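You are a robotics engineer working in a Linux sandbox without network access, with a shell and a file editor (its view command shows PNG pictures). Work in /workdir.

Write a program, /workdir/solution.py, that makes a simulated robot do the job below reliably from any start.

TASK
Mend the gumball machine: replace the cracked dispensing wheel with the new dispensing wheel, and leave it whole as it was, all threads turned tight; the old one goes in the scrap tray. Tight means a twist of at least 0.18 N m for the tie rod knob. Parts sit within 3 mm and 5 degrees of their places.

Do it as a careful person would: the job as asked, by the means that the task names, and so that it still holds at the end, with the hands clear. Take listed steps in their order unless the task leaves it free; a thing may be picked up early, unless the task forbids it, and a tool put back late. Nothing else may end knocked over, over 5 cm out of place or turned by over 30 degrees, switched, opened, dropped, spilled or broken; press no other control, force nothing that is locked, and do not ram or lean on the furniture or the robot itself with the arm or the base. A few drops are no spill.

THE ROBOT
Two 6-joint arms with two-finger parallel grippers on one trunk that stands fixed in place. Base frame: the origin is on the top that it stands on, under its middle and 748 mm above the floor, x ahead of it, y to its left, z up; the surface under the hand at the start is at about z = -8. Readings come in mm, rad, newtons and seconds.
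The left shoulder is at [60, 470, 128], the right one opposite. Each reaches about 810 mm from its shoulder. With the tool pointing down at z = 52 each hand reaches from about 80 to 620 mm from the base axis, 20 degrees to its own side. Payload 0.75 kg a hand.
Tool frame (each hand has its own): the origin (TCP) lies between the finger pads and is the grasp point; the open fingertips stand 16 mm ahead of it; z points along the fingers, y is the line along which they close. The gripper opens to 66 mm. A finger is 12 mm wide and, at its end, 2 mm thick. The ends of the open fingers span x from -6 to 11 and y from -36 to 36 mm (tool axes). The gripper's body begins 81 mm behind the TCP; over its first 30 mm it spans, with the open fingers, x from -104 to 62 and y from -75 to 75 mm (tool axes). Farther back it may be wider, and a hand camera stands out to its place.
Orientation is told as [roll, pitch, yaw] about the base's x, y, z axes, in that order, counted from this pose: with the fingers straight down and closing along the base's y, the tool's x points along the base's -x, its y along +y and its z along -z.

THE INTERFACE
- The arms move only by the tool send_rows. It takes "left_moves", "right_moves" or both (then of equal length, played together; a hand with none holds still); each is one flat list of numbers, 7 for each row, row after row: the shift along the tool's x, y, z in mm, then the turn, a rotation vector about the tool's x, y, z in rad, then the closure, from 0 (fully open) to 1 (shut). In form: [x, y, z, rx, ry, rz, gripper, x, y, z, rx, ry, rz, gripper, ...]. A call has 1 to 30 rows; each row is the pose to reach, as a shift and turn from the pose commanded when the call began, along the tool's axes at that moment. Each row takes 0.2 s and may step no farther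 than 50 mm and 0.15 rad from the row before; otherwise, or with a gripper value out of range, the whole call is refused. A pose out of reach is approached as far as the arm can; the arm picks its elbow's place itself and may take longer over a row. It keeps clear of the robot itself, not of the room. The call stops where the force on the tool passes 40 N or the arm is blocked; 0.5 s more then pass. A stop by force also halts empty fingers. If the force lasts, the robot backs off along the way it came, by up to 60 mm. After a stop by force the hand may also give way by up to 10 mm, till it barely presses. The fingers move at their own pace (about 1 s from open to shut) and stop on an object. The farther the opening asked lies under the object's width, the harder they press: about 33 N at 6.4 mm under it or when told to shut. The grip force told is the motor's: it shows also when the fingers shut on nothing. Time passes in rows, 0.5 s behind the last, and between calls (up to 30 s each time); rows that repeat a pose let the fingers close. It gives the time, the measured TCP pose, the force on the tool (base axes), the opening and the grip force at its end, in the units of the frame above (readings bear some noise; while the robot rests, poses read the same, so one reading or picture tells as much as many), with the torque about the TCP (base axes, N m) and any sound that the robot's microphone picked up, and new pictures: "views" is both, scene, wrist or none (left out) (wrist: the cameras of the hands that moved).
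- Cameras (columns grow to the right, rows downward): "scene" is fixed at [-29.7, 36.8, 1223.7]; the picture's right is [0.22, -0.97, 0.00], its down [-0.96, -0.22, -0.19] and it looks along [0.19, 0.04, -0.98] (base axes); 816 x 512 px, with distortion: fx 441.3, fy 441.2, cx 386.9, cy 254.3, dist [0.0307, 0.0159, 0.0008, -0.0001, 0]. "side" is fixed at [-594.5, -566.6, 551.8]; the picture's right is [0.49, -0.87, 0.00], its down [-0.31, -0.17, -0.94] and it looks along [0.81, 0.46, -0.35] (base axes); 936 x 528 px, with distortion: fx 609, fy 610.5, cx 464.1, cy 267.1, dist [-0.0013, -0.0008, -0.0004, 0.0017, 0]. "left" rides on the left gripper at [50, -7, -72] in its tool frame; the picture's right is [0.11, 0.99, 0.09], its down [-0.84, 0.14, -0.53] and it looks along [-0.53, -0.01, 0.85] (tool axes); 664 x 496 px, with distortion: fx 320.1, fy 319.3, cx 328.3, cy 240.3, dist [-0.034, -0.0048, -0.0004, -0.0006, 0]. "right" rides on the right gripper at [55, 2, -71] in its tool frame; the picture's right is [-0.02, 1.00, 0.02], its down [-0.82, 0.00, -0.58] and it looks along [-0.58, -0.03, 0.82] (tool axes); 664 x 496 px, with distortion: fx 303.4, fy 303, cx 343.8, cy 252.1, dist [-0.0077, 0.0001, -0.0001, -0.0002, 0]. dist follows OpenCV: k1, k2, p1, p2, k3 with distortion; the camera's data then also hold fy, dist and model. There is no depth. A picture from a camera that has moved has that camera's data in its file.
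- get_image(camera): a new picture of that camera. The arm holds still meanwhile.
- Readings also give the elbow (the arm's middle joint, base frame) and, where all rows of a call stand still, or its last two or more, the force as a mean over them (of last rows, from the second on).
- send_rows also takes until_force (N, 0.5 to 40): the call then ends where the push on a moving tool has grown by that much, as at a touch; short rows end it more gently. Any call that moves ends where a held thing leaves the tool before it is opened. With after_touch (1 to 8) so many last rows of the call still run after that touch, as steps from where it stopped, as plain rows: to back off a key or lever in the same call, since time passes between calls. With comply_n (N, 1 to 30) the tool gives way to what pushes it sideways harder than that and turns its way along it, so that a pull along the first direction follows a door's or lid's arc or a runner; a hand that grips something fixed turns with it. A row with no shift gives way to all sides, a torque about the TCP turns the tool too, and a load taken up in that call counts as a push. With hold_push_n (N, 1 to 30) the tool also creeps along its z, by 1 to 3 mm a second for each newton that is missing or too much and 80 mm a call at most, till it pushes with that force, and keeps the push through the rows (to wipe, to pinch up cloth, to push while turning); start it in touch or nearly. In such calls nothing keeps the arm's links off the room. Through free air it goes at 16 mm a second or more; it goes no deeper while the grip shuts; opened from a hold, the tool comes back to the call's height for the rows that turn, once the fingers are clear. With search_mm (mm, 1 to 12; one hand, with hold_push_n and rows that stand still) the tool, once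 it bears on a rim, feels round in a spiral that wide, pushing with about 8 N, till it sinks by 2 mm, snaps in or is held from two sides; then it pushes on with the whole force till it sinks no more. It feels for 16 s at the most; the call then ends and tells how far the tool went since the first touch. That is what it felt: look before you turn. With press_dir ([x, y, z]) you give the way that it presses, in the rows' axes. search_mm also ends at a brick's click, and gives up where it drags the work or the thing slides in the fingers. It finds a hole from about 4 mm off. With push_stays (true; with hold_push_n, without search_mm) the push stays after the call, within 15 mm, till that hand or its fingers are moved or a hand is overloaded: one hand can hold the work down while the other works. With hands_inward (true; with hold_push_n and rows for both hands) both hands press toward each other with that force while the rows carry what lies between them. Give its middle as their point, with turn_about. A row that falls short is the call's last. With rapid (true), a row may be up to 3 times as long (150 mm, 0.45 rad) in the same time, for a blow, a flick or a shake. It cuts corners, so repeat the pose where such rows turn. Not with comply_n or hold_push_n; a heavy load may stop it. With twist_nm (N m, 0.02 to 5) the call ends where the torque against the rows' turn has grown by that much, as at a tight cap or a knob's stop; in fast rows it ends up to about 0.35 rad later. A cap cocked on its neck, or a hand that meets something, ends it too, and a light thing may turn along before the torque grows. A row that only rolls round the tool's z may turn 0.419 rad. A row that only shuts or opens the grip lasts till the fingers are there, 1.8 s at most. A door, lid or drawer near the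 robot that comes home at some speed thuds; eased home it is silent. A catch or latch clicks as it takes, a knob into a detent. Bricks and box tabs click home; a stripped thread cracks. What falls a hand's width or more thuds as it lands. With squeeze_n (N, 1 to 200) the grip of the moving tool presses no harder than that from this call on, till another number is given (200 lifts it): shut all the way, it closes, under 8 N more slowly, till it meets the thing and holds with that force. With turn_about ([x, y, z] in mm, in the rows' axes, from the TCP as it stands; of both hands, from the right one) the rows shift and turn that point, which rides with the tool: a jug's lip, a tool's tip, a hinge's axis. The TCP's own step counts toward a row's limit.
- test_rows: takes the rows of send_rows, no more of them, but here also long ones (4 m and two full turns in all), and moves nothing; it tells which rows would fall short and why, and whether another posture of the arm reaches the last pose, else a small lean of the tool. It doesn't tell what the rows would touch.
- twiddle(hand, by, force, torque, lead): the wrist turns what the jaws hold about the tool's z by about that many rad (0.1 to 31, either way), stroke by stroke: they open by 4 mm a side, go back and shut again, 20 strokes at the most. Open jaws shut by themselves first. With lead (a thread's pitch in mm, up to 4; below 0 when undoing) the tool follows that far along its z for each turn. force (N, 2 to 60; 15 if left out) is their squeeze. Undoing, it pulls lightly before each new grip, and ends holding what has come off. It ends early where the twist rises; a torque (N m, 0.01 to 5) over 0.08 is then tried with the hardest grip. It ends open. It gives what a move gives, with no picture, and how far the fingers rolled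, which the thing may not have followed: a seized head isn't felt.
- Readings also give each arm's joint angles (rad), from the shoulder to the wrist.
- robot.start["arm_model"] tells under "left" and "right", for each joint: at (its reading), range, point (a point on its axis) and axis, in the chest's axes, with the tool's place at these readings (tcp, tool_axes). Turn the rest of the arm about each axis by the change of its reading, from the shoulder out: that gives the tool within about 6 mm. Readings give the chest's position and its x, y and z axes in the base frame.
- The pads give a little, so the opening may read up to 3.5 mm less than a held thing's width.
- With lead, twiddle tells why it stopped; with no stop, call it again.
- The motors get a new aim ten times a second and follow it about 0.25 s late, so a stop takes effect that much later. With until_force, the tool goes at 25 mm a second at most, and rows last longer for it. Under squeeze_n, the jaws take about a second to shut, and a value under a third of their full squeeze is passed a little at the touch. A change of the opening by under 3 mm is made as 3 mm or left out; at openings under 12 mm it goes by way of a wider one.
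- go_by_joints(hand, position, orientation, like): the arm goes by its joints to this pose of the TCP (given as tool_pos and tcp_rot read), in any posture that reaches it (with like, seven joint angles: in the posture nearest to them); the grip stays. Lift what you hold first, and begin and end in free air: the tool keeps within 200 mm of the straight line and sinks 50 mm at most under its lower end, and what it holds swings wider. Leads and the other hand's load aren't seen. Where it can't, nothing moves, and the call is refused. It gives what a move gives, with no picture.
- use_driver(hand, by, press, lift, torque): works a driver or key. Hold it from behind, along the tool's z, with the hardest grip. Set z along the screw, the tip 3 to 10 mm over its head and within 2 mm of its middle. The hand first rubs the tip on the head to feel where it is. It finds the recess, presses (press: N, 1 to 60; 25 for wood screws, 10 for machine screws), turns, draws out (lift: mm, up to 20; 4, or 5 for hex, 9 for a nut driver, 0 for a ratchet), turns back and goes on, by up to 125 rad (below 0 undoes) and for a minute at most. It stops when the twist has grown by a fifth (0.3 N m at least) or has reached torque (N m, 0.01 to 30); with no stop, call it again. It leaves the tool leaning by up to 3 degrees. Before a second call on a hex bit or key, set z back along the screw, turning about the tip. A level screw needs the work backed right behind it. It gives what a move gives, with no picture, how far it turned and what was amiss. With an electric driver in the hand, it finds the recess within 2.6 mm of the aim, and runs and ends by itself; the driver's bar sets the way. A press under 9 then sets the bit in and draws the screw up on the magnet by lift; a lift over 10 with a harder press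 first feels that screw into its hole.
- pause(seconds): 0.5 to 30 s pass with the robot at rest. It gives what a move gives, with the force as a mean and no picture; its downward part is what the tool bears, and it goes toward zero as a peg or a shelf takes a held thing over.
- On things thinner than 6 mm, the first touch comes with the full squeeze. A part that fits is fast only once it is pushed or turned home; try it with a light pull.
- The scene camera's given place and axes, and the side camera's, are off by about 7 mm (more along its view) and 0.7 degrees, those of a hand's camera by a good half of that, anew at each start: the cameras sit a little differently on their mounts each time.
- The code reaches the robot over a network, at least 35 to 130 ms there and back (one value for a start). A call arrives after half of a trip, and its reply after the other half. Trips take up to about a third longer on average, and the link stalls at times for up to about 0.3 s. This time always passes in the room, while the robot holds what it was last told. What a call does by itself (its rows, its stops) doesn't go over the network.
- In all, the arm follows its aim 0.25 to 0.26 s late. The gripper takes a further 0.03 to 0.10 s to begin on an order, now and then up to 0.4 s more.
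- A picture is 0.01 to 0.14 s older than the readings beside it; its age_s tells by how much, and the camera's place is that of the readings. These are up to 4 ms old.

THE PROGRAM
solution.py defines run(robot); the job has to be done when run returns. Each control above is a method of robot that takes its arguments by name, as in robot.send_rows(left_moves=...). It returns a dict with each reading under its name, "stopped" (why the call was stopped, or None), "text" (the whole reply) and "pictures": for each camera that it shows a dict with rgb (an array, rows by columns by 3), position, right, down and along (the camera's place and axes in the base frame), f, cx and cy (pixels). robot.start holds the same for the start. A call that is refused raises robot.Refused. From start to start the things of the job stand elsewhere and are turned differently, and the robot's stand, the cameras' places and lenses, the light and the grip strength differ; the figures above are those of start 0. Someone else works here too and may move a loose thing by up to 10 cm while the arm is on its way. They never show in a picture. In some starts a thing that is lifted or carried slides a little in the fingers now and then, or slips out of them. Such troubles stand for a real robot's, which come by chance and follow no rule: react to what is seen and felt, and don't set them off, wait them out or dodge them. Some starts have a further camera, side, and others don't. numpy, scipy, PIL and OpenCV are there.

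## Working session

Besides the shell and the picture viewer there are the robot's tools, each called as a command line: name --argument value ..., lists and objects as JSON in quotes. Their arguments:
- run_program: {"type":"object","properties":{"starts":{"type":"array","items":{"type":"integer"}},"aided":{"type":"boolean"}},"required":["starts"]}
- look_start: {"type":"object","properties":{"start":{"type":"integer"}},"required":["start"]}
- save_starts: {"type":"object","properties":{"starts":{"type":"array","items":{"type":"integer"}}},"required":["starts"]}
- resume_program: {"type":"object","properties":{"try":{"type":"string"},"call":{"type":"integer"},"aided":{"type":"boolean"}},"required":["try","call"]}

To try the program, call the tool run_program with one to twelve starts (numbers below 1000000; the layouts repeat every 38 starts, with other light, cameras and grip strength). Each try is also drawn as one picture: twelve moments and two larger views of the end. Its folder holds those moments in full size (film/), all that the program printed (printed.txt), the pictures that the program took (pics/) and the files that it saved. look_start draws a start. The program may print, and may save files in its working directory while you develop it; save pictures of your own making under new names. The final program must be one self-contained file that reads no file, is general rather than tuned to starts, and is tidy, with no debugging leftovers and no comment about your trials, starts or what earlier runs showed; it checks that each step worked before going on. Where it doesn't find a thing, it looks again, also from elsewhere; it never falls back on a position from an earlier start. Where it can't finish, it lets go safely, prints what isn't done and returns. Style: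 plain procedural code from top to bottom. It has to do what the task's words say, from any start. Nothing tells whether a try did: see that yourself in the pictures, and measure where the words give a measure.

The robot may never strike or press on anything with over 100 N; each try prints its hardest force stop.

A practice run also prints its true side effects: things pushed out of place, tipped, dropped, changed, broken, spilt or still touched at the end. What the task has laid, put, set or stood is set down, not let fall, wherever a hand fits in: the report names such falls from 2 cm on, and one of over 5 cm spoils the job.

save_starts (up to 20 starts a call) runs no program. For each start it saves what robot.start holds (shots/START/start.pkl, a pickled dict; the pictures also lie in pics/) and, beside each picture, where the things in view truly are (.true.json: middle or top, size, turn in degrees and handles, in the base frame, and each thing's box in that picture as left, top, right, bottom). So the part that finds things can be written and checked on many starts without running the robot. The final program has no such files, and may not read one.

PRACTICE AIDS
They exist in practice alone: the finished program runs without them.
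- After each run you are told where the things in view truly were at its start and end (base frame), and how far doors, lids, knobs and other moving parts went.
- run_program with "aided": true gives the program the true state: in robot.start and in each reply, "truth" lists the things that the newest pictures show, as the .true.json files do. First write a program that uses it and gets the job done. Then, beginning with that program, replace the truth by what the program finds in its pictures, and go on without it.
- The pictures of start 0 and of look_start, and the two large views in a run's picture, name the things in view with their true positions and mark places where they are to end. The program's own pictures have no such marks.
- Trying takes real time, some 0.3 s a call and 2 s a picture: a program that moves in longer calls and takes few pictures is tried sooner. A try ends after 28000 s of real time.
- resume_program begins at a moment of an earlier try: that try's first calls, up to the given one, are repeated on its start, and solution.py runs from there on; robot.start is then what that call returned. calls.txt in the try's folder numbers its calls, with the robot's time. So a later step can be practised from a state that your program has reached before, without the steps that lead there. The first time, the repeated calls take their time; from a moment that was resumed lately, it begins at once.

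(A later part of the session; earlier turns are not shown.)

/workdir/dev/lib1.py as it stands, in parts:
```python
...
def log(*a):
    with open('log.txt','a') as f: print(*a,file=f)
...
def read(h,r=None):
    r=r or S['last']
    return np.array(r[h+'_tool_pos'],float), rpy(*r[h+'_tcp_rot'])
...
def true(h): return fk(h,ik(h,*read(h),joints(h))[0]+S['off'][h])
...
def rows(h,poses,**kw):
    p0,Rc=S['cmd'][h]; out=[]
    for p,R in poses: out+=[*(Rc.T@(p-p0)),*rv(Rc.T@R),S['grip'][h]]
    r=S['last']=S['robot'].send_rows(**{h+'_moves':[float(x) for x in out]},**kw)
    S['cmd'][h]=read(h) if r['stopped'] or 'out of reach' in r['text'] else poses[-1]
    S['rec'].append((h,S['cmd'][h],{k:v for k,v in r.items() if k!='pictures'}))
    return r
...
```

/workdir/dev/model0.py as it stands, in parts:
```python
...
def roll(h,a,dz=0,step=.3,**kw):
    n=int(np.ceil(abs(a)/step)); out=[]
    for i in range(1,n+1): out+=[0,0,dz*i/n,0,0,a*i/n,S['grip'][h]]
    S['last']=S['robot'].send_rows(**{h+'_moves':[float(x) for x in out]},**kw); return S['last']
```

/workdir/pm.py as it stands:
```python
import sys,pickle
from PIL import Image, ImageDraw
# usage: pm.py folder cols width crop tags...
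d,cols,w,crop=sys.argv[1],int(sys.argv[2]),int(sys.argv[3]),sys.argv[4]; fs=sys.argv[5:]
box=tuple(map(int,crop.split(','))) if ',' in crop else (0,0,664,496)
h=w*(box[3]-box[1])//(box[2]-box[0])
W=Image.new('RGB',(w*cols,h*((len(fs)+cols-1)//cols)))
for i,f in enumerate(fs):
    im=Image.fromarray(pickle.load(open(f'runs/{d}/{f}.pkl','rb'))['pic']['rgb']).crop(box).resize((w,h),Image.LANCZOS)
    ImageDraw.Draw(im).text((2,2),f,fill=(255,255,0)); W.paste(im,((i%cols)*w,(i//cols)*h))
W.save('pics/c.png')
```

View /workdir/pics/c.png

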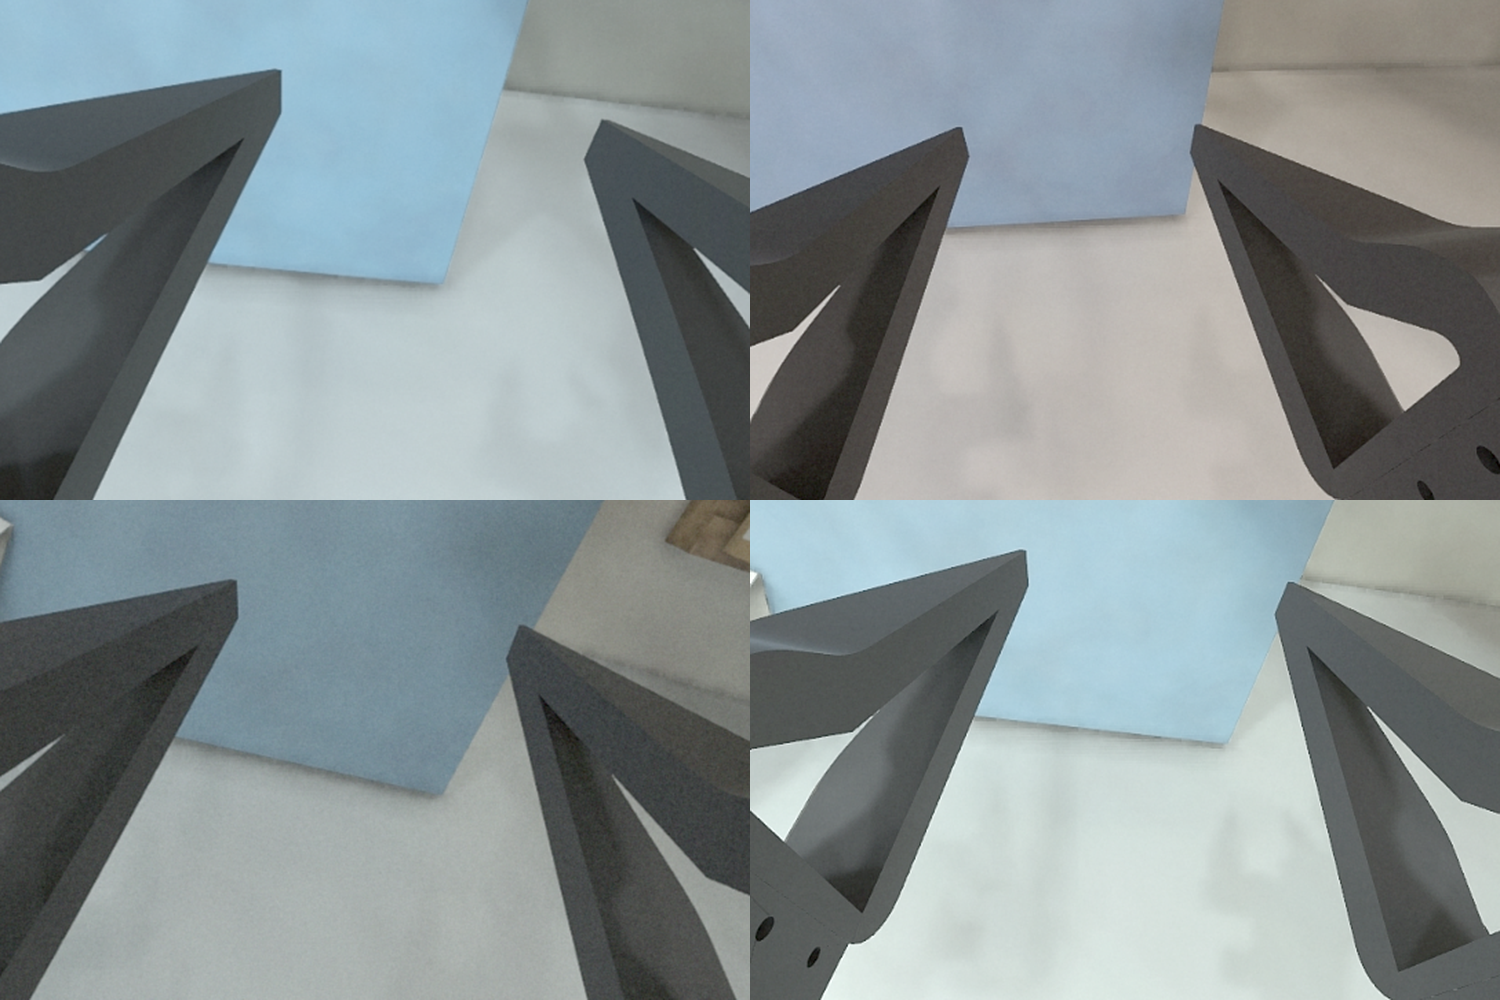

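```bash
cd /workdir && cat > dev/a_geo.py <<'E'
import cv2
import numpy as np
from scipy.spatial.transform import Rotation

HANDS = ("left", "right")
UP = np.array([0.0, 0.0, 1.0])
DOWNWARD = np.diag([-1.0, 1.0, -1.0])

# The robot, its newest readings and what each hand holds.
STATE = {}
# What is believed at present. Per hand: six joint offsets and the camera's shift and turn.
# Per thing: its foot point, its tilts about x and y, and its yaw. "size": the parts' scale.
KNOWN = {}


# ---------------------------------------------------------------- geometry

def turn(vector):
    return cv2.Rodrigues(np.array(vector, float))[0]


def turn_vector(matrix):
    return Rotation.from_matrix(matrix).as_rotvec()


def frame(place, axes=np.eye(3)):
    pose = np.eye(4)
    pose[:3, :3], pose[:3, 3] = axes, place
    return pose


def apply(pose, points):
    return np.asarray(points) @ pose[:3, :3].T + pose[:3, 3]


def unpack(six):
    return frame(six[:3], turn([six[3], six[4], 0]) @ turn(six[5] * UP))


def pack(pose):
    axis = np.cross(UP, pose[:3, 2])
    tilt = axis * np.arctan2(np.linalg.norm(axis), pose[2, 2]) / max(np.linalg.norm(axis), 1e-9)
    rest = turn(-tilt) @ pose[:3, :3]
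    return np.r_[pose[:3, 3], tilt[:2], np.arctan2(rest[1, 0], rest[0, 0])]


def wrap(angle, period=2 * np.pi):
    return (angle + period / 2) % period - period / 2


def forward(hand, joints, jacobian=False):
    """The tool's pose at six joint angles."""
    arm = STATE["arm"][hand]
    axes, shift, lines = np.eye(3), np.zeros(3), []
    for angle, point, axis in zip(joints - arm["at"], arm["point"], arm["axis"]):
        lines.append((axes @ axis, axes @ point + shift))
        step = turn(axis * angle)
        shift = shift + axes @ (point - step @ point)
        axes = axes @ step
    pose = frame(shift, axes) @ arm["tool"]
    if not jacobian:
        return pose
    axis, point = np.array(lines).transpose(1, 0, 2)
    return pose, np.c_[np.cross(axis, pose[:3, 3] - point), 300 * axis].T


def inverse(hand, pose, joints):
    """Joint angles near the given ones for a tool pose, and by how much they miss it."""
    joints = np.array(joints, float)
    for _ in range(60):
        now, jacobian = forward(hand, joints, True)
        miss = np.r_[pose[:3, 3] - now[:3, 3], 300 * turn_vector(pose[:3, :3] @ now[:3, :3].T)]
        if np.abs(miss).max() < 0.01:
            break
        step = np.linalg.solve(jacobian.T @ jacobian + 4 * np.eye(6), jacobian.T @ miss)
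        joints += step * min(1, 0.3 / np.abs(step).max())
    return joints, np.abs(miss).max()


def read_pose(hand):
    reading = STATE["reading"]
    axes = Rotation.from_euler("xyz", reading[hand + "_tcp_rot"]).as_matrix() @ DOWNWARD
    return frame(reading[hand + "_tool_pos"], axes)


def note(reading):
    """Keep a reply's readings, with joint angles refined from the finer pose readings."""
    STATE["reading"] = reading
    STATE["joints"] = {hand: inverse(hand, read_pose(hand), np.delete(reading[hand + "_joint angles"], 2))[0]
                       for hand in HANDS}
    return reading


def tool(hand):
    """Where the tool truly is, by the present calibration."""
    return forward(hand, STATE["joints"][hand] + KNOWN[hand][:6])


def load_arms(start):
    chest = frame(start["chest position"])
    STATE["arm"] = {}
    for hand in HANDS:
        model = start["arm_model"][hand]
        arm = {key: np.delete(model[key], 2, axis=0) for key in ("at", "range", "point", "axis")}
        arm["point"] = apply(chest, arm["point"])
        arm["axis"] /= np.linalg.norm(arm["axis"], axis=1, keepdims=True)
        axes = Rotation.from_matrix(np.transpose(model["tool_axes"])).as_matrix()
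        arm["tool"] = chest @ frame(model["tcp"], axes)
        STATE["arm"][hand] = arm
        KNOWN[hand] = np.zeros(12)
    note(start)


E
cat > dev/c_see.py <<'E'
# ---------------------------------------------------------------- pictures and outlines

def redness(rgb):
    return np.clip((rgb[..., 0] - rgb[..., 1]) / (rgb[..., 0] + rgb[..., 1] + 15) / 0.35, 0, 1)


def warmth(rgb):
    return (rgb[..., 0] - rgb[..., 2]) / (rgb[..., 0] + rgb[..., 2] + 15) / 0.25


def brightness(rgb):
    return np.log(rgb.sum(-1) + 30)


def darkness(rgb):
    return -brightness(rgb)


def make_view(camera, picture):
    """An undistorted picture with the readings that belong to it."""
    lens = np.array([[picture["f"], 0, picture["cx"]],
                     [0, picture.get("fy", picture["f"]), picture["cy"]], [0, 0, 1]])
    rgb = np.ascontiguousarray(picture["rgb"], np.uint8)
    maps = cv2.initUndistortRectifyMap(lens, np.array(picture.get("dist", np.zeros(5)), float), None, lens,
                                       rgb.shape[1::-1], cv2.CV_32FC1)
    axes = Rotation.from_matrix(np.transpose([picture["right"], picture["down"], picture["along"]]))
    view = {"camera": camera, "lens": lens, "mount": frame(picture["position"], axes.as_matrix()),
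            "rgb": cv2.remap(rgb, *maps, cv2.INTER_LINEAR, borderMode=cv2.BORDER_REPLICATE)}
    if camera in HANDS:
        view["mount"] = STATE["mount"].setdefault(camera, np.linalg.inv(read_pose(camera)) @ view["mount"])
        view["gap"] = STATE["reading"][camera + "_finger_gap"]
    view["joints"], view["held"] = STATE["joints"], dict(STATE["held"])
    return view


def camera_pose(view):
    camera = view["camera"]
    if camera not in HANDS:
        return view["mount"]
    fix, mount = KNOWN[camera], view["mount"]
    return (forward(camera, view["joints"][camera] + fix[:6])
            @ frame(mount[:3, 3] + fix[6:9], turn(fix[9:]) @ mount[:3, :3]))


def to_camera(view, name):
    """From a thing's own unscaled coordinates to the camera's; a held thing rides with its hand."""
    hand = view["camera"] if name == "fingers" else view["held"].get(name)
    pose = np.eye(4) if name == "fingers" else unpack(KNOWN[name])
    if hand:
        pose = forward(hand, view["joints"][hand] + KNOWN[hand][:6]) @ pose
    if name not in ("fingers", "stand", "tray"):
        pose[:3, :3] *= KNOWN["size"][0]
    return np.linalg.inv(camera_pose(view)) @ pose


def project(view, points):
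    flat = points[..., :2] / np.maximum(points[..., 2:], 3.0)
    return flat * view["lens"].diagonal()[:2] + view["lens"][:2, 2]


def ray(view, pixels):
    """The camera's place and the directions in which it sees these pixels."""
    pose = camera_pose(view)
    flat = (np.asarray(pixels, float) - view["lens"][:2, 2]) / view["lens"].diagonal()[:2]
    return pose[:3, 3], flat @ pose[:3, :2].T + pose[:3, 2]


def sample(image, pixels, how=cv2.INTER_LINEAR):
    return cv2.remap(image, pixels.astype(np.float32), None, how, borderMode=cv2.BORDER_REPLICATE)


def outline(view, name, pieces, spacing=4.0):
    """Visible borders between a thing's marked (1) and unmarked (0) pieces; pieces with -1 only hide.

    The pieces are convex point sets, listed from back to front. Returns points of the thing and the
    picture directions in which the marking falls off."""
    height, width = view["rgb"].shape[:2]
    layers = [(apply(to_camera(view, name), points), mark) for points, mark in pieces]
    if view["camera"] in HANDS and name != "fingers":
        covers = [(other, SHAPES[other]) for other in view["held"] if other != name and other in SHAPES]
        for other, shape in covers + [("fingers", finger_shape(view["gap"], 1.5))]:
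            pose = to_camera(view, other)
            layers += [(apply(pose, points), -1) for points, _ in shape]
    owner, hulls = np.zeros((height, width), np.uint8), []
    for index, (points, _) in enumerate(layers):
        pixels = np.clip(project(view, points), -4000, 4000)
        hull = cv2.convexHull(pixels.astype(np.float32), returnPoints=False)[:, 0]
        cv2.fillConvexPoly(owner, np.round(pixels[hull] * 8).astype(np.int32), index + 1, shift=3)
        hulls.append((pixels, hull))
    marks = np.array([0] + [mark for _, mark in layers])
    spots, normals = [], []
    for index, ((points, mark), (pixels, hull)) in enumerate(zip(pieces, hulls)):
        after = np.roll(hull, -1)
        side = pixels[after] - pixels[hull]
        length = np.linalg.norm(side, axis=1) + 1e-9
        along = np.arange(0, length.sum(), spacing)
        k = np.searchsorted(np.cumsum(length), along)
        share = (1 - (np.cumsum(length)[k] - along) / length[k])[:, None]
        at = pixels[hull[k]] + share * side[k]
        out = side[k, ::-1] * [1, -1] / length[k, None]
        inside, outside, beyond = sample(owner, at + np.array([-1.2, 1.8, 3.5])[:, None, None] * out,
                                         cv2.INTER_NEAREST)
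        keep = (inside == index + 1) & (marks[outside] == 1 - mark) & (marks[beyond] == 1 - mark)
        keep &= (at > 8).all(1) & (at < [width - 9, height - 9]).all(1)
        spots.append((points[hull[k]] * (1 - share) + points[after[k]] * share)[keep])
        normals.append(out[keep] * (2 * mark - 1))
    return np.concatenate(spots), np.concatenate(normals)


def best_shift(view, tone, pixels, normals, span):
    """The shift in the picture that lays an outline best on the edges."""
    step = max(1.0, span / 20)
    smooth = cv2.GaussianBlur(tone(view["rgb"].astype(np.float32)), (0, 0), step)
    slope = np.dstack(np.gradient(smooth)[::-1]) * step
    slope /= np.linalg.norm(slope, axis=2, keepdims=True) + 0.1
    steps = np.arange(-span, span + 0.1, step)
    shifts = np.stack(np.meshgrid(steps, steps), -1).reshape(-1, 2)
    score = -(sample(slope, pixels + shifts[:, None]) * normals).sum(2).mean(1)
    return shifts[np.argmax(score * (1 - 0.1 * (shifts ** 2).sum(1) / span ** 2))]


def find_edges(view, tone, pixels, normals, reach):
    """Along each normal, where the tone falls most steeply, and whether that is a real edge."""
    steps = np.arange(-reach - 3, reach + 3.1, 0.5)
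    line = pixels[:, None] + steps[:, None] * normals[:, None]
    across = (normals[:, ::-1] * [1, -1])[:, None]
    rgb = np.mean([sample(view["rgb"], line + k * across) for k in (-1.3, 0, 1.3)], axis=0)
    level = tone(rgb)
    fall = (level[:, :-6] - level[:, 6:])[:, 3:-3]
    best = np.argmax(fall * (1 - 0.4 * (steps[6:-6] / reach) ** 2), axis=1)
    rows, near = np.arange(len(best))[:, None], best[:, None] + np.arange(2, 11)
    change = (rgb[rows, near - 1] - rgb[rows, near + 1])
    weight = np.maximum((change * change.sum(1, keepdims=True)).sum(2), 0) ** 2 + 1e-9
    offset = (weight * steps[near]).sum(1) / weight.sum(1)
    return pixels + offset[:, None] * normals, fall[rows[:, 0], best] > 0.1


def match(view, name, shapes, reach, span=0):
    """Pair points of a thing's outlines with the edges that the picture shows near them."""
    found, count, shift = [], 0, None
    for pieces, tone in shapes:
        spots, normals = outline(view, name, pieces)
        if len(spots) < 3:
            continue
        pixels = project(view, apply(to_camera(view, name), spots))
        if shift is None:
            shift = best_shift(view, tone, pixels, normals, span) if span else 0
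        edges, good = find_edges(view, tone, pixels + shift, normals, reach)
        found.append(np.c_[spots, normals, edges][good])
        count += len(spots)
    return {"view": view, "name": name, "pairs": np.concatenate(found + [np.zeros((0, 7))]), "count": count}


def misfit(sight):
    view, pairs = sight["view"], sight["pairs"]
    pixels = project(view, apply(to_camera(view, sight["name"]), pairs[:, :3]))
    return ((pixels - pairs[:, 5:]) * pairs[:, 3:5]).sum(1)


def agreement(sight):
    """The share of the expected outline that lies on edges."""
    return np.sum(np.abs(misfit(sight)) < 1.2) / max(sight["count"], 20)


def adjust(sights, priors, tolerance):
    """Robust least squares on the beliefs named in priors, each given as (mean, spread)."""
    free = [(key, i) for key, (_, spread) in priors.items() for i in np.flatnonzero(spread)]
    mean, spread = (np.array([priors[key][k][i] for key, i in free], float) for k in (0, 1))
    for _ in range(3):
        normal = np.eye(len(free))
        pull = (np.array([KNOWN[key][i] for key, i in free]) - mean) / spread
        for sight in sights:
            view, name, error = sight["view"], sight["name"], misfit(sight)
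            slopes = np.zeros((len(error), len(free) + 3))
            for column, (key, i) in enumerate(free):
                if key in (name, "size", view["camera"], view["held"].get(name)):
                    KNOWN[key][i] += 1e-3 * spread[column]
                    slopes[:, column] = (misfit(sight) - error) * 1e3
                    KNOWN[key][i] -= 1e-3 * spread[column]
            if name != "fingers" and view["held"].get(name) != view["camera"]:
                # The joints' play shifts each picture's camera a little on its own.
                points, normals = apply(to_camera(view, name), sight["pairs"][:, :3]), sight["pairs"][:, 3:5]
                for k, nudge in enumerate(0.5 * np.eye(3)):
                    slopes[:, k - 3] = ((project(view, points + nudge) - project(view, points)) * normals).sum(1)
            weight = 1 / (1 + (error / tolerance) ** 2) ** 2 / max(tolerance, 1.5) ** 2
            full, side = slopes.T @ (slopes * weight[:, None]), slopes.T @ (error * weight)
            play = full[:-3, -3:] @ np.linalg.inv(full[-3:, -3:] + np.eye(3))
            normal += full[:-3, :-3] - play @ full[-3:, :-3]
            pull += side[:-3] - play @ side[-3:]
        for (key, i), step in zip(free, np.linalg.solve(normal, -pull) * spread):
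            KNOWN[key][i] += step


def fit(targets, priors, span=0, reaches=(10, 6, 3, 3)):
    """Fit beliefs to (view, thing, shapes) targets from coarse to fine; returns each one's agreement."""
    for reach in reaches:
        sights = [match(*target, reach, span) for target in targets]
        adjust(sights, priors, 2 * span + reach / 2.5)
        if span:
            adjust(sights, priors, reach / 2.5)
        span = 0
    return np.array([agreement(sight) for sight in sights])


E
cat > off.py <<'E'
import pickle,sys,json,glob,time
def src(*n):
    for f in n: exec(compile(open(f'/workdir/dev/{f}.py').read(),f,'exec'),globals())
src('a_geo','c_see')
np.set_printoptions(precision=2,suppress=True,linewidth=200)
def begin(start):
    KNOWN.clear(); STATE.update(mount={},held={}); load_arms(start); KNOWN['size']=np.array([1.])
    return {c:make_view(c,p) for c,p in start['pictures'].items()}
def shot(s): return pickle.load(open(f'/workdir/shots/{s}/start.pkl','rb'))
def truths(s): return {t['name']:t for f in glob.glob(f'/workdir/shots/{s}/pics/*.true.json') for t in json.load(open(f))['things']}
def draw(targets,k=1,gamma=.75):
    view=targets[0][0]
    im=cv2.resize((255*(view['rgb']/255.)**gamma).astype(np.uint8),None,fx=k,fy=k,interpolation=cv2.INTER_CUBIC)
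    for v,name,shapes in targets:
        for pieces,tone in shapes:
            sp,n=outline(view,name,pieces)
            for p in project(view,apply(to_camera(view,name),sp)): cv2.circle(im,tuple(((p+.5)*k*8-4).astype(int)),7,(0,255,0),-1,cv2.LINE_AA,3)
    return im
def sheet(ims,cols,w,out='/workdir/pics/c.png',labels=None):
    h=w*ims[0].shape[0]//ims[0].shape[1]; W=np.zeros((h*-(-len(ims)//cols),w*cols,3),np.uint8)
    for i,im in enumerate(ims):
        t=cv2.resize(im,(w,h),interpolation=cv2.INTER_AREA if im.shape[1]>w else cv2.INTER_CUBIC)
        if labels: cv2.putText(t,str(labels[i]),(3,14),0,.45,(255,255,0),1,cv2.LINE_AA)
        W[i//cols*h:i//cols*h+h,i%cols*w:i%cols*w+w]=t
    cv2.imwrite(out,W[...,::-1])
def geofit(worlds,g,gsig,rounds=6,reach=3):
    """worlds: list of (arm, known, priors, [(view,name,fn)]) with fn(g)->shapes; shared geometry g by Schur complement."""
    from scipy.spatial import cKDTree
    g=np.array(g,float); g0=g.copy(); gsig=np.array(gsig,float)+1e-9
    for it in range(rounds):
        H=np.diag(1/gsig**2); b=(g-g0)/gsig**2; E=[]; rc=reach if np.isscalar(reach) else reach[it]
        for arm,known,priors,items in worlds:
            STATE['arm']=arm; KNOWN.clear(); KNOWN.update(known)
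            fit([(v,n,fn(g)) for v,n,fn in items],priors,0,(rc,))
            free=[(k,i) for k,(_,sp) in priors.items() for i in np.flatnonzero(sp)]; sp=np.array([priors[k][1][i] for k,i in free],float)
            n=len(g); m=len(free); A=np.zeros((n+m,n+m)); a=np.zeros(n+m); A[n:,n:]=np.eye(m); a[n:]=np.array([KNOWN[k][i]-priors[k][0][i] for k,i in free])/sp
            for v,name,fn in items:
                s=match(v,name,fn(g),rc)
                if len(s['pairs'])<5: continue
                e=misfit(s); E+=list(e); P=s['pairs'][:,:3].copy()
                V=lambda g: np.concatenate([p for pieces,_ in fn(g) for p,_ in pieces]); V0=V(g)
                # locate each spot on a vertex pair of one piece
                I,J_=[],[]; o=0
                for pieces,_ in fn(g):
                    for p,_ in pieces:
                        hl=cv2.convexHull(np.clip(project(v,apply(to_camera(v,name),p)),-4000,4000).astype(np.float32),returnPoints=False)[:,0]+o; o+=len(p); I+=list(hl); J_+=list(np.roll(hl,-1))
                I=np.array(I);J_=np.array(J_); d=V0[J_]-V0[I]; f=np.clip(((P[:,None]-V0[I])*d).sum(2)/((d*d).sum(1)+1e-12),0,1)
                k=np.linalg.norm(V0[I]+f[...,None]*d-P[:,None],axis=2).argmin(1); f=f[np.arange(len(k)),k][:,None]
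                J=np.zeros((len(e),n+m+3))
                for c in range(n):
                    if gsig[c]<1e-6: continue
                    g[c]+=.01; dV=V(g)-V0; g[c]-=.01
                    s['pairs'][:,:3]=P+dV[I[k]]*(1-f)+dV[J_[k]]*f; J[:,c]=(misfit(s)-e)*100
                s['pairs'][:,:3]=P
                for c,(key,i) in enumerate(free):
                    if key in (name,'size',v['camera'],v['held'].get(name)):
                        KNOWN[key][i]+=1e-3*sp[c]; J[:,n+c]=(misfit(s)-e)*1e3; KNOWN[key][i]-=1e-3*sp[c]
                if name!='fingers' and v['held'].get(name)!=v['camera']:
                    X=apply(to_camera(v,name),P)
                    for c in range(3): J[:,c-3]=((project(v,X+.5*np.eye(3)[c])-project(v,X))*s['pairs'][:,3:5]).sum(1)
                w=1/(1+(e/(rc/2.5))**2)**2/2.25; F=J.T@(J*w[:,None]); r=J.T@(e*w); pl=F[:-3,-3:]@np.linalg.inv(F[-3:,-3:]+np.eye(3))
                A+=F[:-3,:-3]-pl@F[-3:,:-3]; a+=r[:-3]-pl@r[-3:]
            Kk=A[:n,n:]@np.linalg.inv(A[n:,n:]); H+=A[:n,:n]-Kk@A[n:,:n]; b+=a[:n]-Kk@a[n:]
        g-=np.linalg.solve(H,b)
        print(it,'med',round(np.median(np.abs(E)),3),'in',round(np.mean(np.abs(E)<1.2),3),g,flush=True)
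    print('sd',np.sqrt(np.diag(np.linalg.inv(H))))
    return g
E
cat > fing.py <<'E'
exec(open('off.py').read())
def fshape(gap,g):
    a,b,zt,t,xr,xo,yo,dy=g
    P=np.array([[a,0,zt],[a,t,zt],[b,0,zt],[xr,0,-45],[xo,yo,-20],[xo,0,-20]]); P[:,1]+=gap/2+dy
    Q=np.array([[xo+4,yo+4,-18],[xo+4,yo-4,-18],[xr-4,-2,-43],[xr-6,-2,-60],[40,70,-40],[0,70,-60]]); Q[:,1]+=gap/2+dy
    return [([(P*[1,s,1],1) for s in (1,-1)]+[(Q*[1,s,1],-1) for s in (1,-1)],darkness)]
g=[4,-4,16,2,-17,12,20,0]
worlds=[];ims=[]
for s in range(40):
    V=begin(shot(s))
    for h in HANDS:
        pr={h:(np.zeros(12),[0]*6+[3]*3+[.005]*3)}
        a=fit([(V[h],'fingers',fshape(V[h]['gap'],g))],pr,25,(20,14,10))
        worlds.append((STATE['arm'],dict(KNOWN),pr,[(V[h],'fingers',lambda g,gap=V[h]['gap']:fshape(gap,g))]))
g=geofit(worlds,g,[5,5,5,1,10,10,10,1],8,[25,20,14,8,5,3,3,3])
M=[]
for i,(arm,k,pr,it) in enumerate(worlds):
    STATE['arm']=arm; KNOWN.update(k); v=it[0][0]; a=fit([(v,'fingers',it[0][2](g))],pr,0,(3,)); M.append(np.r_[KNOWN[v['camera']][6:]*[1,1,1,1e3,1e3,1e3],a])
    if i<4: ims.append(draw([(v,'fingers',it[0][2](g))]))
M=np.array(M); print(M.mean(0),M.std(0),np.sort(M[:,6])[:10]); print(M[[0,1,4,5,32,33]])
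sheet(ims,2,600)
E
time python3 fing.py
```

```text
Traceback (most recent call last):
  File "/workdir/fing.py", line 13, in <module>
    a=fit([(V[h],'fingers',fshape(V[h]['gap'],g))],pr,25,(20,14,10))
                           ~~~~~~^^^^^^^^^^^^^^^
  File "/workdir/fing.py", line 4, in fshape
    P=np.array([[a,0,zt],[a,t,zt],[b,0,zt],[xr,0,-45],[xo,yo,-20],[xo,0,-20]]); P[:,1]+=gap/2+dy
                                                                                ^^^^^^^^^^^^^^^^
numpy._core._exceptions._UFuncOutputCastingError: Cannot cast ufunc 'add' output from dtype('float64') to dtype('int64') with casting rule 'same_kind'

real	0m0.334s
user	0m0.469s
sys	0m0.051s
```

View /workdir/pics/c.png

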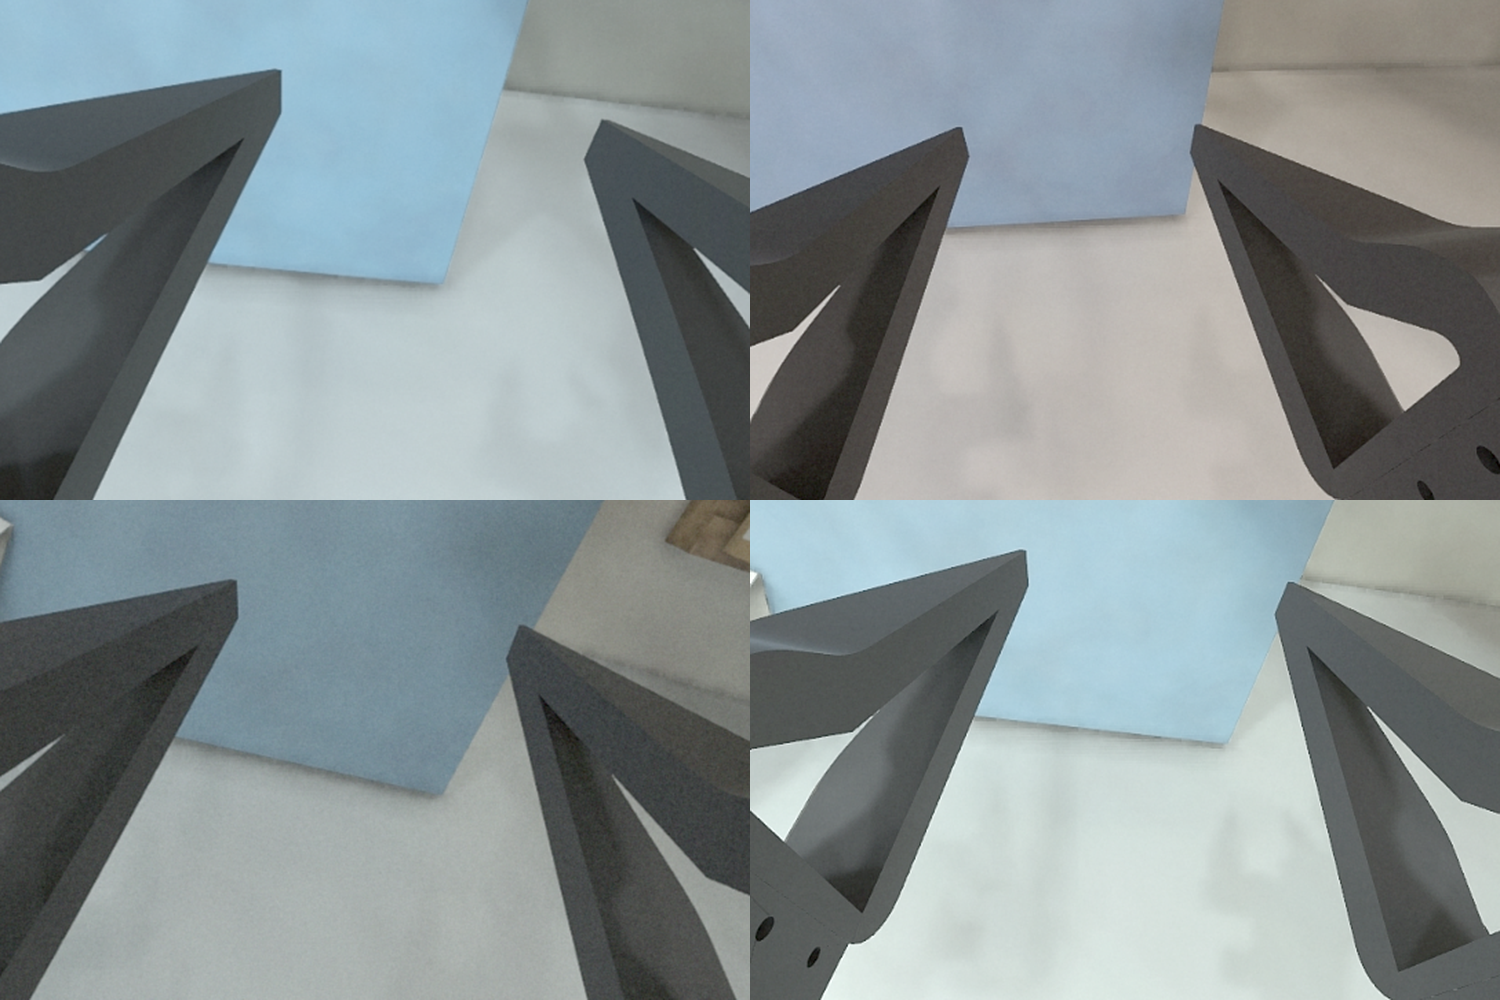

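```bash
cd /workdir
sed -i 's/^g=\[4,-4,16/g=[4.,-4,16/' fing.py && time python3 fing.py
```

```text
Traceback (most recent call last):
  File "/workdir/fing.py", line 13, in <module>
    a=fit([(V[h],'fingers',fshape(V[h]['gap'],g))],pr,25,(20,14,10))
                           ~~~~~~^^^^^^^^^^^^^^^
  File "/workdir/fing.py", line 5, in fshape
    Q=np.array([[xo+4,yo+4,-18],[xo+4,yo-4,-18],[xr-4,-2,-43],[xr-6,-2,-60],[40,70,-40],[0,70,-60]]); Q[:,1]+=gap/2+dy
                                                                                                      ^^^^^^^^^^^^^^^^
numpy._core._exceptions._UFuncOutputCastingError: Cannot cast ufunc 'add' output from dtype('float64') to dtype('int64') with casting rule 'same_kind'

real	0m0.284s
user	0m0.423s
sys	0m0.055s
```

```bash
cd /workdir && sed -i 's/^g=\(\[4.,-4,16.*\)$/g=np.array(\1)/' fing.py && time python3 fing.py
```

```text
0 med 1.075 in 0.55 [10.26  0.74 13.42  1.53 -8.74 19.01  8.66 -1.49]
1 med 0.511 in 0.839 [10.88  1.41 12.33  1.29 -8.   19.46  9.08 -1.9 ]
2 med 0.336 in 0.913 [11.1   1.65 11.86  1.17 -7.68 19.45  9.3  -2.05]
3 med 0.257 in 0.953 [11.25  1.82 11.55  1.13 -7.46 19.41  9.51 -2.16]
4 med 0.2 in 0.973 [11.34  1.93 11.36  1.11 -7.32 19.37  9.69 -2.23]
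5 med 0.172 in 0.974 [11.49  2.1  11.05  1.08 -7.11 19.27 10.09 -2.34]
6 med 0.169 in 0.973 [11.52  2.13 10.99  1.06 -7.07 19.21 10.29 -2.36]
7 med 0.168 in 0.971 [11.53  2.13 10.99  1.05 -7.06 19.18 10.39 -2.36]
sd [0.97 1.18 1.93 0.15 1.48 0.57 0.75 0.73]
[-0.08 -0.69  0.02 -0.43 -0.03  0.44  0.97] [2.99 2.14 3.29 7.06 3.94 2.93 0.05] [0.71 0.83 0.85 0.86 0.88 0.88 0.89 0.89 0.89 0.9 ]
[[-4.75 -2.36  5.99 15.28 -3.33 -2.39  0.71]
 [ 3.16  0.24 -2.3   0.31  7.34  0.98  0.89]
 [ 4.86  2.61 -2.95  3.04  4.77 -5.83  1.  ]
 [ 5.73 -2.25 -4.55  0.19  4.21  3.66  0.97]
 [-1.64  1.57 -2.3   6.75 -1.86  5.18  1.  ]
 [ 2.2  -4.7  -1.81  3.43  6.12  0.11  0.99]]
real	0m12.616s
user	0m12.673s
sys	0m0.447s
```

```bash
cd /workdir && sed -i 's/^g=np.array.*/g=np.array([9,-1,16,1.2,-11,17,10,-.3])/; s/\[5,5,5,1,10,10,10,1\],8,\[25,20,14,8,5,3,3,3\]/[5,5,1,1,10,10,10,.2],6,[10,8,5,3,3,3]/; s/sheet(ims,2,600)/sheet([i[150:] for i in ims],2,600)/' fing.py && python3 fing.py
```

```text
0 med 0.491 in 0.789 [  9.22  -0.72  16.05   1.02 -10.77  18.55  10.37  -0.47]
1 med 0.264 in 0.946 [  9.22  -0.77  16.01   1.02 -10.77  18.48  10.77  -0.47]
2 med 0.202 in 0.972 [  9.24  -0.76  15.98   1.   -10.76  18.41  10.98  -0.47]
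3 med 0.168 in 0.974 [  9.28  -0.75  15.95   0.92 -10.76  18.24  11.47  -0.47]
4 med 0.167 in 0.973 [  9.3   -0.75  15.95   0.86 -10.75  18.18  11.65  -0.47]
5 med 0.166 in 0.972 [  9.31  -0.76  15.94   0.84 -10.75  18.16  11.71  -0.47]
sd [0.41 0.44 0.53 0.18 0.48 0.39 0.48 0.18]
[-0.   -0.7   0.01 -0.43 -0.03  0.44  0.97] [3.08 2.1  3.45 7.85 4.52 3.23 0.05] [0.74 0.81 0.87 0.87 0.88 0.89 0.89 0.9  0.9  0.9 ]
[[-4.9  -2.62  6.15 17.99 -3.94 -1.23  0.74]
 [ 3.64  0.46 -2.6   0.43  8.87  1.12  0.88]
 [ 5.21  2.6  -3.09  3.07  5.64 -6.19  1.  ]
 [ 6.   -2.13 -4.82  0.5   4.65  3.86  0.97]
 [-1.47  1.35 -2.38  7.51 -2.03  5.89  1.  ]
 [ 2.5  -4.56 -1.93  3.72  6.99  0.24  1.  ]]
```

View /workdir/pics/c.png

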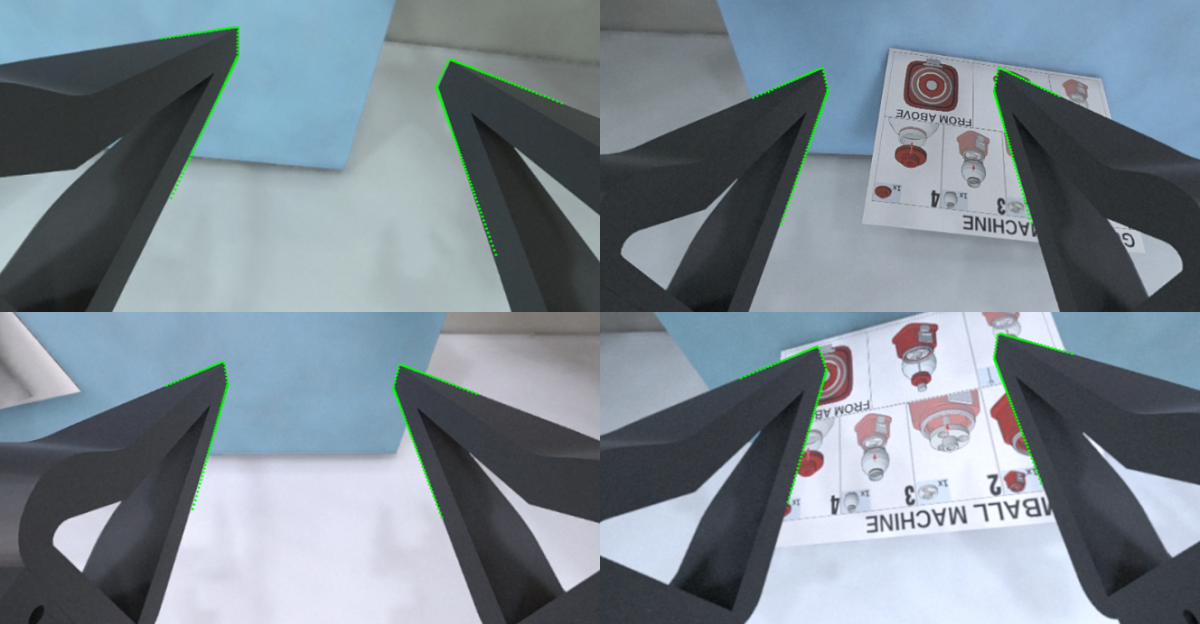

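```bash
cd /workdir && cat > fing.py <<'E'
exec(open('off.py').read())
def fshape(gap,g):
    a,b,zt,t,xr,xo,yo,dy,yr,zb,ax,az,ar,ao=g
    o=[];c=[]
    for s in (1,-1):
        P=np.array([[a,0,zt],[a,t,zt],[b,0,zt+zb],[xr+s*ar,yr,-50],[xo+s*ao,yo,-25],[xo,0,-25]])+[s*ax,gap/2+dy,s*az]
        Q=np.array([P[4]+[.3,0,1],P[3]+[0,-.3,1],P[3]+[-5,-2,-15],P[4]+[8,30,-10],P[3]+[0,60,-15]])
        o.append((P*[1,s,1],1)); c.append((Q*[1,s,1],-1))
    return [(o+c,darkness)]
g=np.array([9.3,-.76,16,.84,-11.6,19.4,13.2,-.3,0,0,0,0,0,0])
worlds=[];ims=[]
for s in range(40):
    V=begin(shot(s))
    for h in HANDS:
        pr={h:(np.zeros(12),[0]*6+[3]*3+[.004]*3)}
        a=fit([(V[h],'fingers',fshape(V[h]['gap'],g))],pr,30,(20,10,5,3))
        worlds.append((STATE['arm'],dict(KNOWN),pr,[(V[h],'fingers',lambda g,gap=V[h]['gap']:fshape(gap,g))]))
g=geofit(worlds,g,[5,5,1,1,10,10,10,.2,3,1,1,1,1,1],6,[5,3,3,3,3,3])
M=[]
for i,(arm,k,pr,it) in enumerate(worlds):
    STATE['arm']=arm; KNOWN.update(k); v=it[0][0]; a=fit([(v,'fingers',it[0][2](g))],pr,0,(3,)); M.append(np.r_[KNOWN[v['camera']][6:]*[1,1,1,1e3,1e3,1e3],a])
M=np.array(M); print(M.mean(0),M.std(0),np.sort(M[:,6])[:10]); print(M[[0,1,4,5,32,33]])
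E
python3 fing.py | tail -10
python3 pm.py 010_start0 2 700 230,0,470,320 r3r > /dev/null; python3 - <<'E'
from PIL import Image
import pickle
W=Image.open('/workdir/pics/c.png')
L=pickle.load(open('/workdir/runs/004_start16/log.pkl','rb'))['log']
W.paste(Image.fromarray(L[48]['pic']['rgb']).resize((620,463)),(700,0)); W.paste(Image.fromarray(L[22]['pic']['rgb']).resize((620,463)),(700,466)); W.save('/workdir/pics/c.png')
E
```

```text
4 med 0.083 in 0.99 [  9.17  -0.63  15.74   1.61 -23.84  17.3   19.51  -0.56   6.29   0.05   0.     0.03   0.14   0.03]
5 med 0.083 in 0.99 [  9.18  -0.63  15.74   1.61 -23.84  17.3   19.51  -0.56   6.29   0.05   0.     0.03   0.14   0.03]
sd [0.41 0.43 0.53 0.12 0.64 0.39 0.45 0.18 0.18 0.14 0.1  0.21 0.07 0.02]
[ 0.02 -0.69  0.01  0.    0.    0.07  0.99] [3.33 2.11 3.57 3.37 2.64 3.48 0.04] [0.69 0.94 0.95 0.95 0.96 0.97 0.97 0.97 0.97 0.97]
[[-5.48 -3.71  6.52 10.61 -0.09 -4.34  1.  ]
 [ 4.29  0.95 -2.62  4.64  6.03  0.86  0.95]
 [ 5.96  2.58 -3.01  3.27 -0.08 -6.9   1.  ]
 [ 6.56 -1.7  -4.9   4.18  0.48  4.07  0.97]
 [-1.18  0.2  -2.23 -1.75 -5.02  3.15  1.  ]
 [ 3.19 -3.97 -1.77  8.89  1.07  1.33  1.  ]]
```

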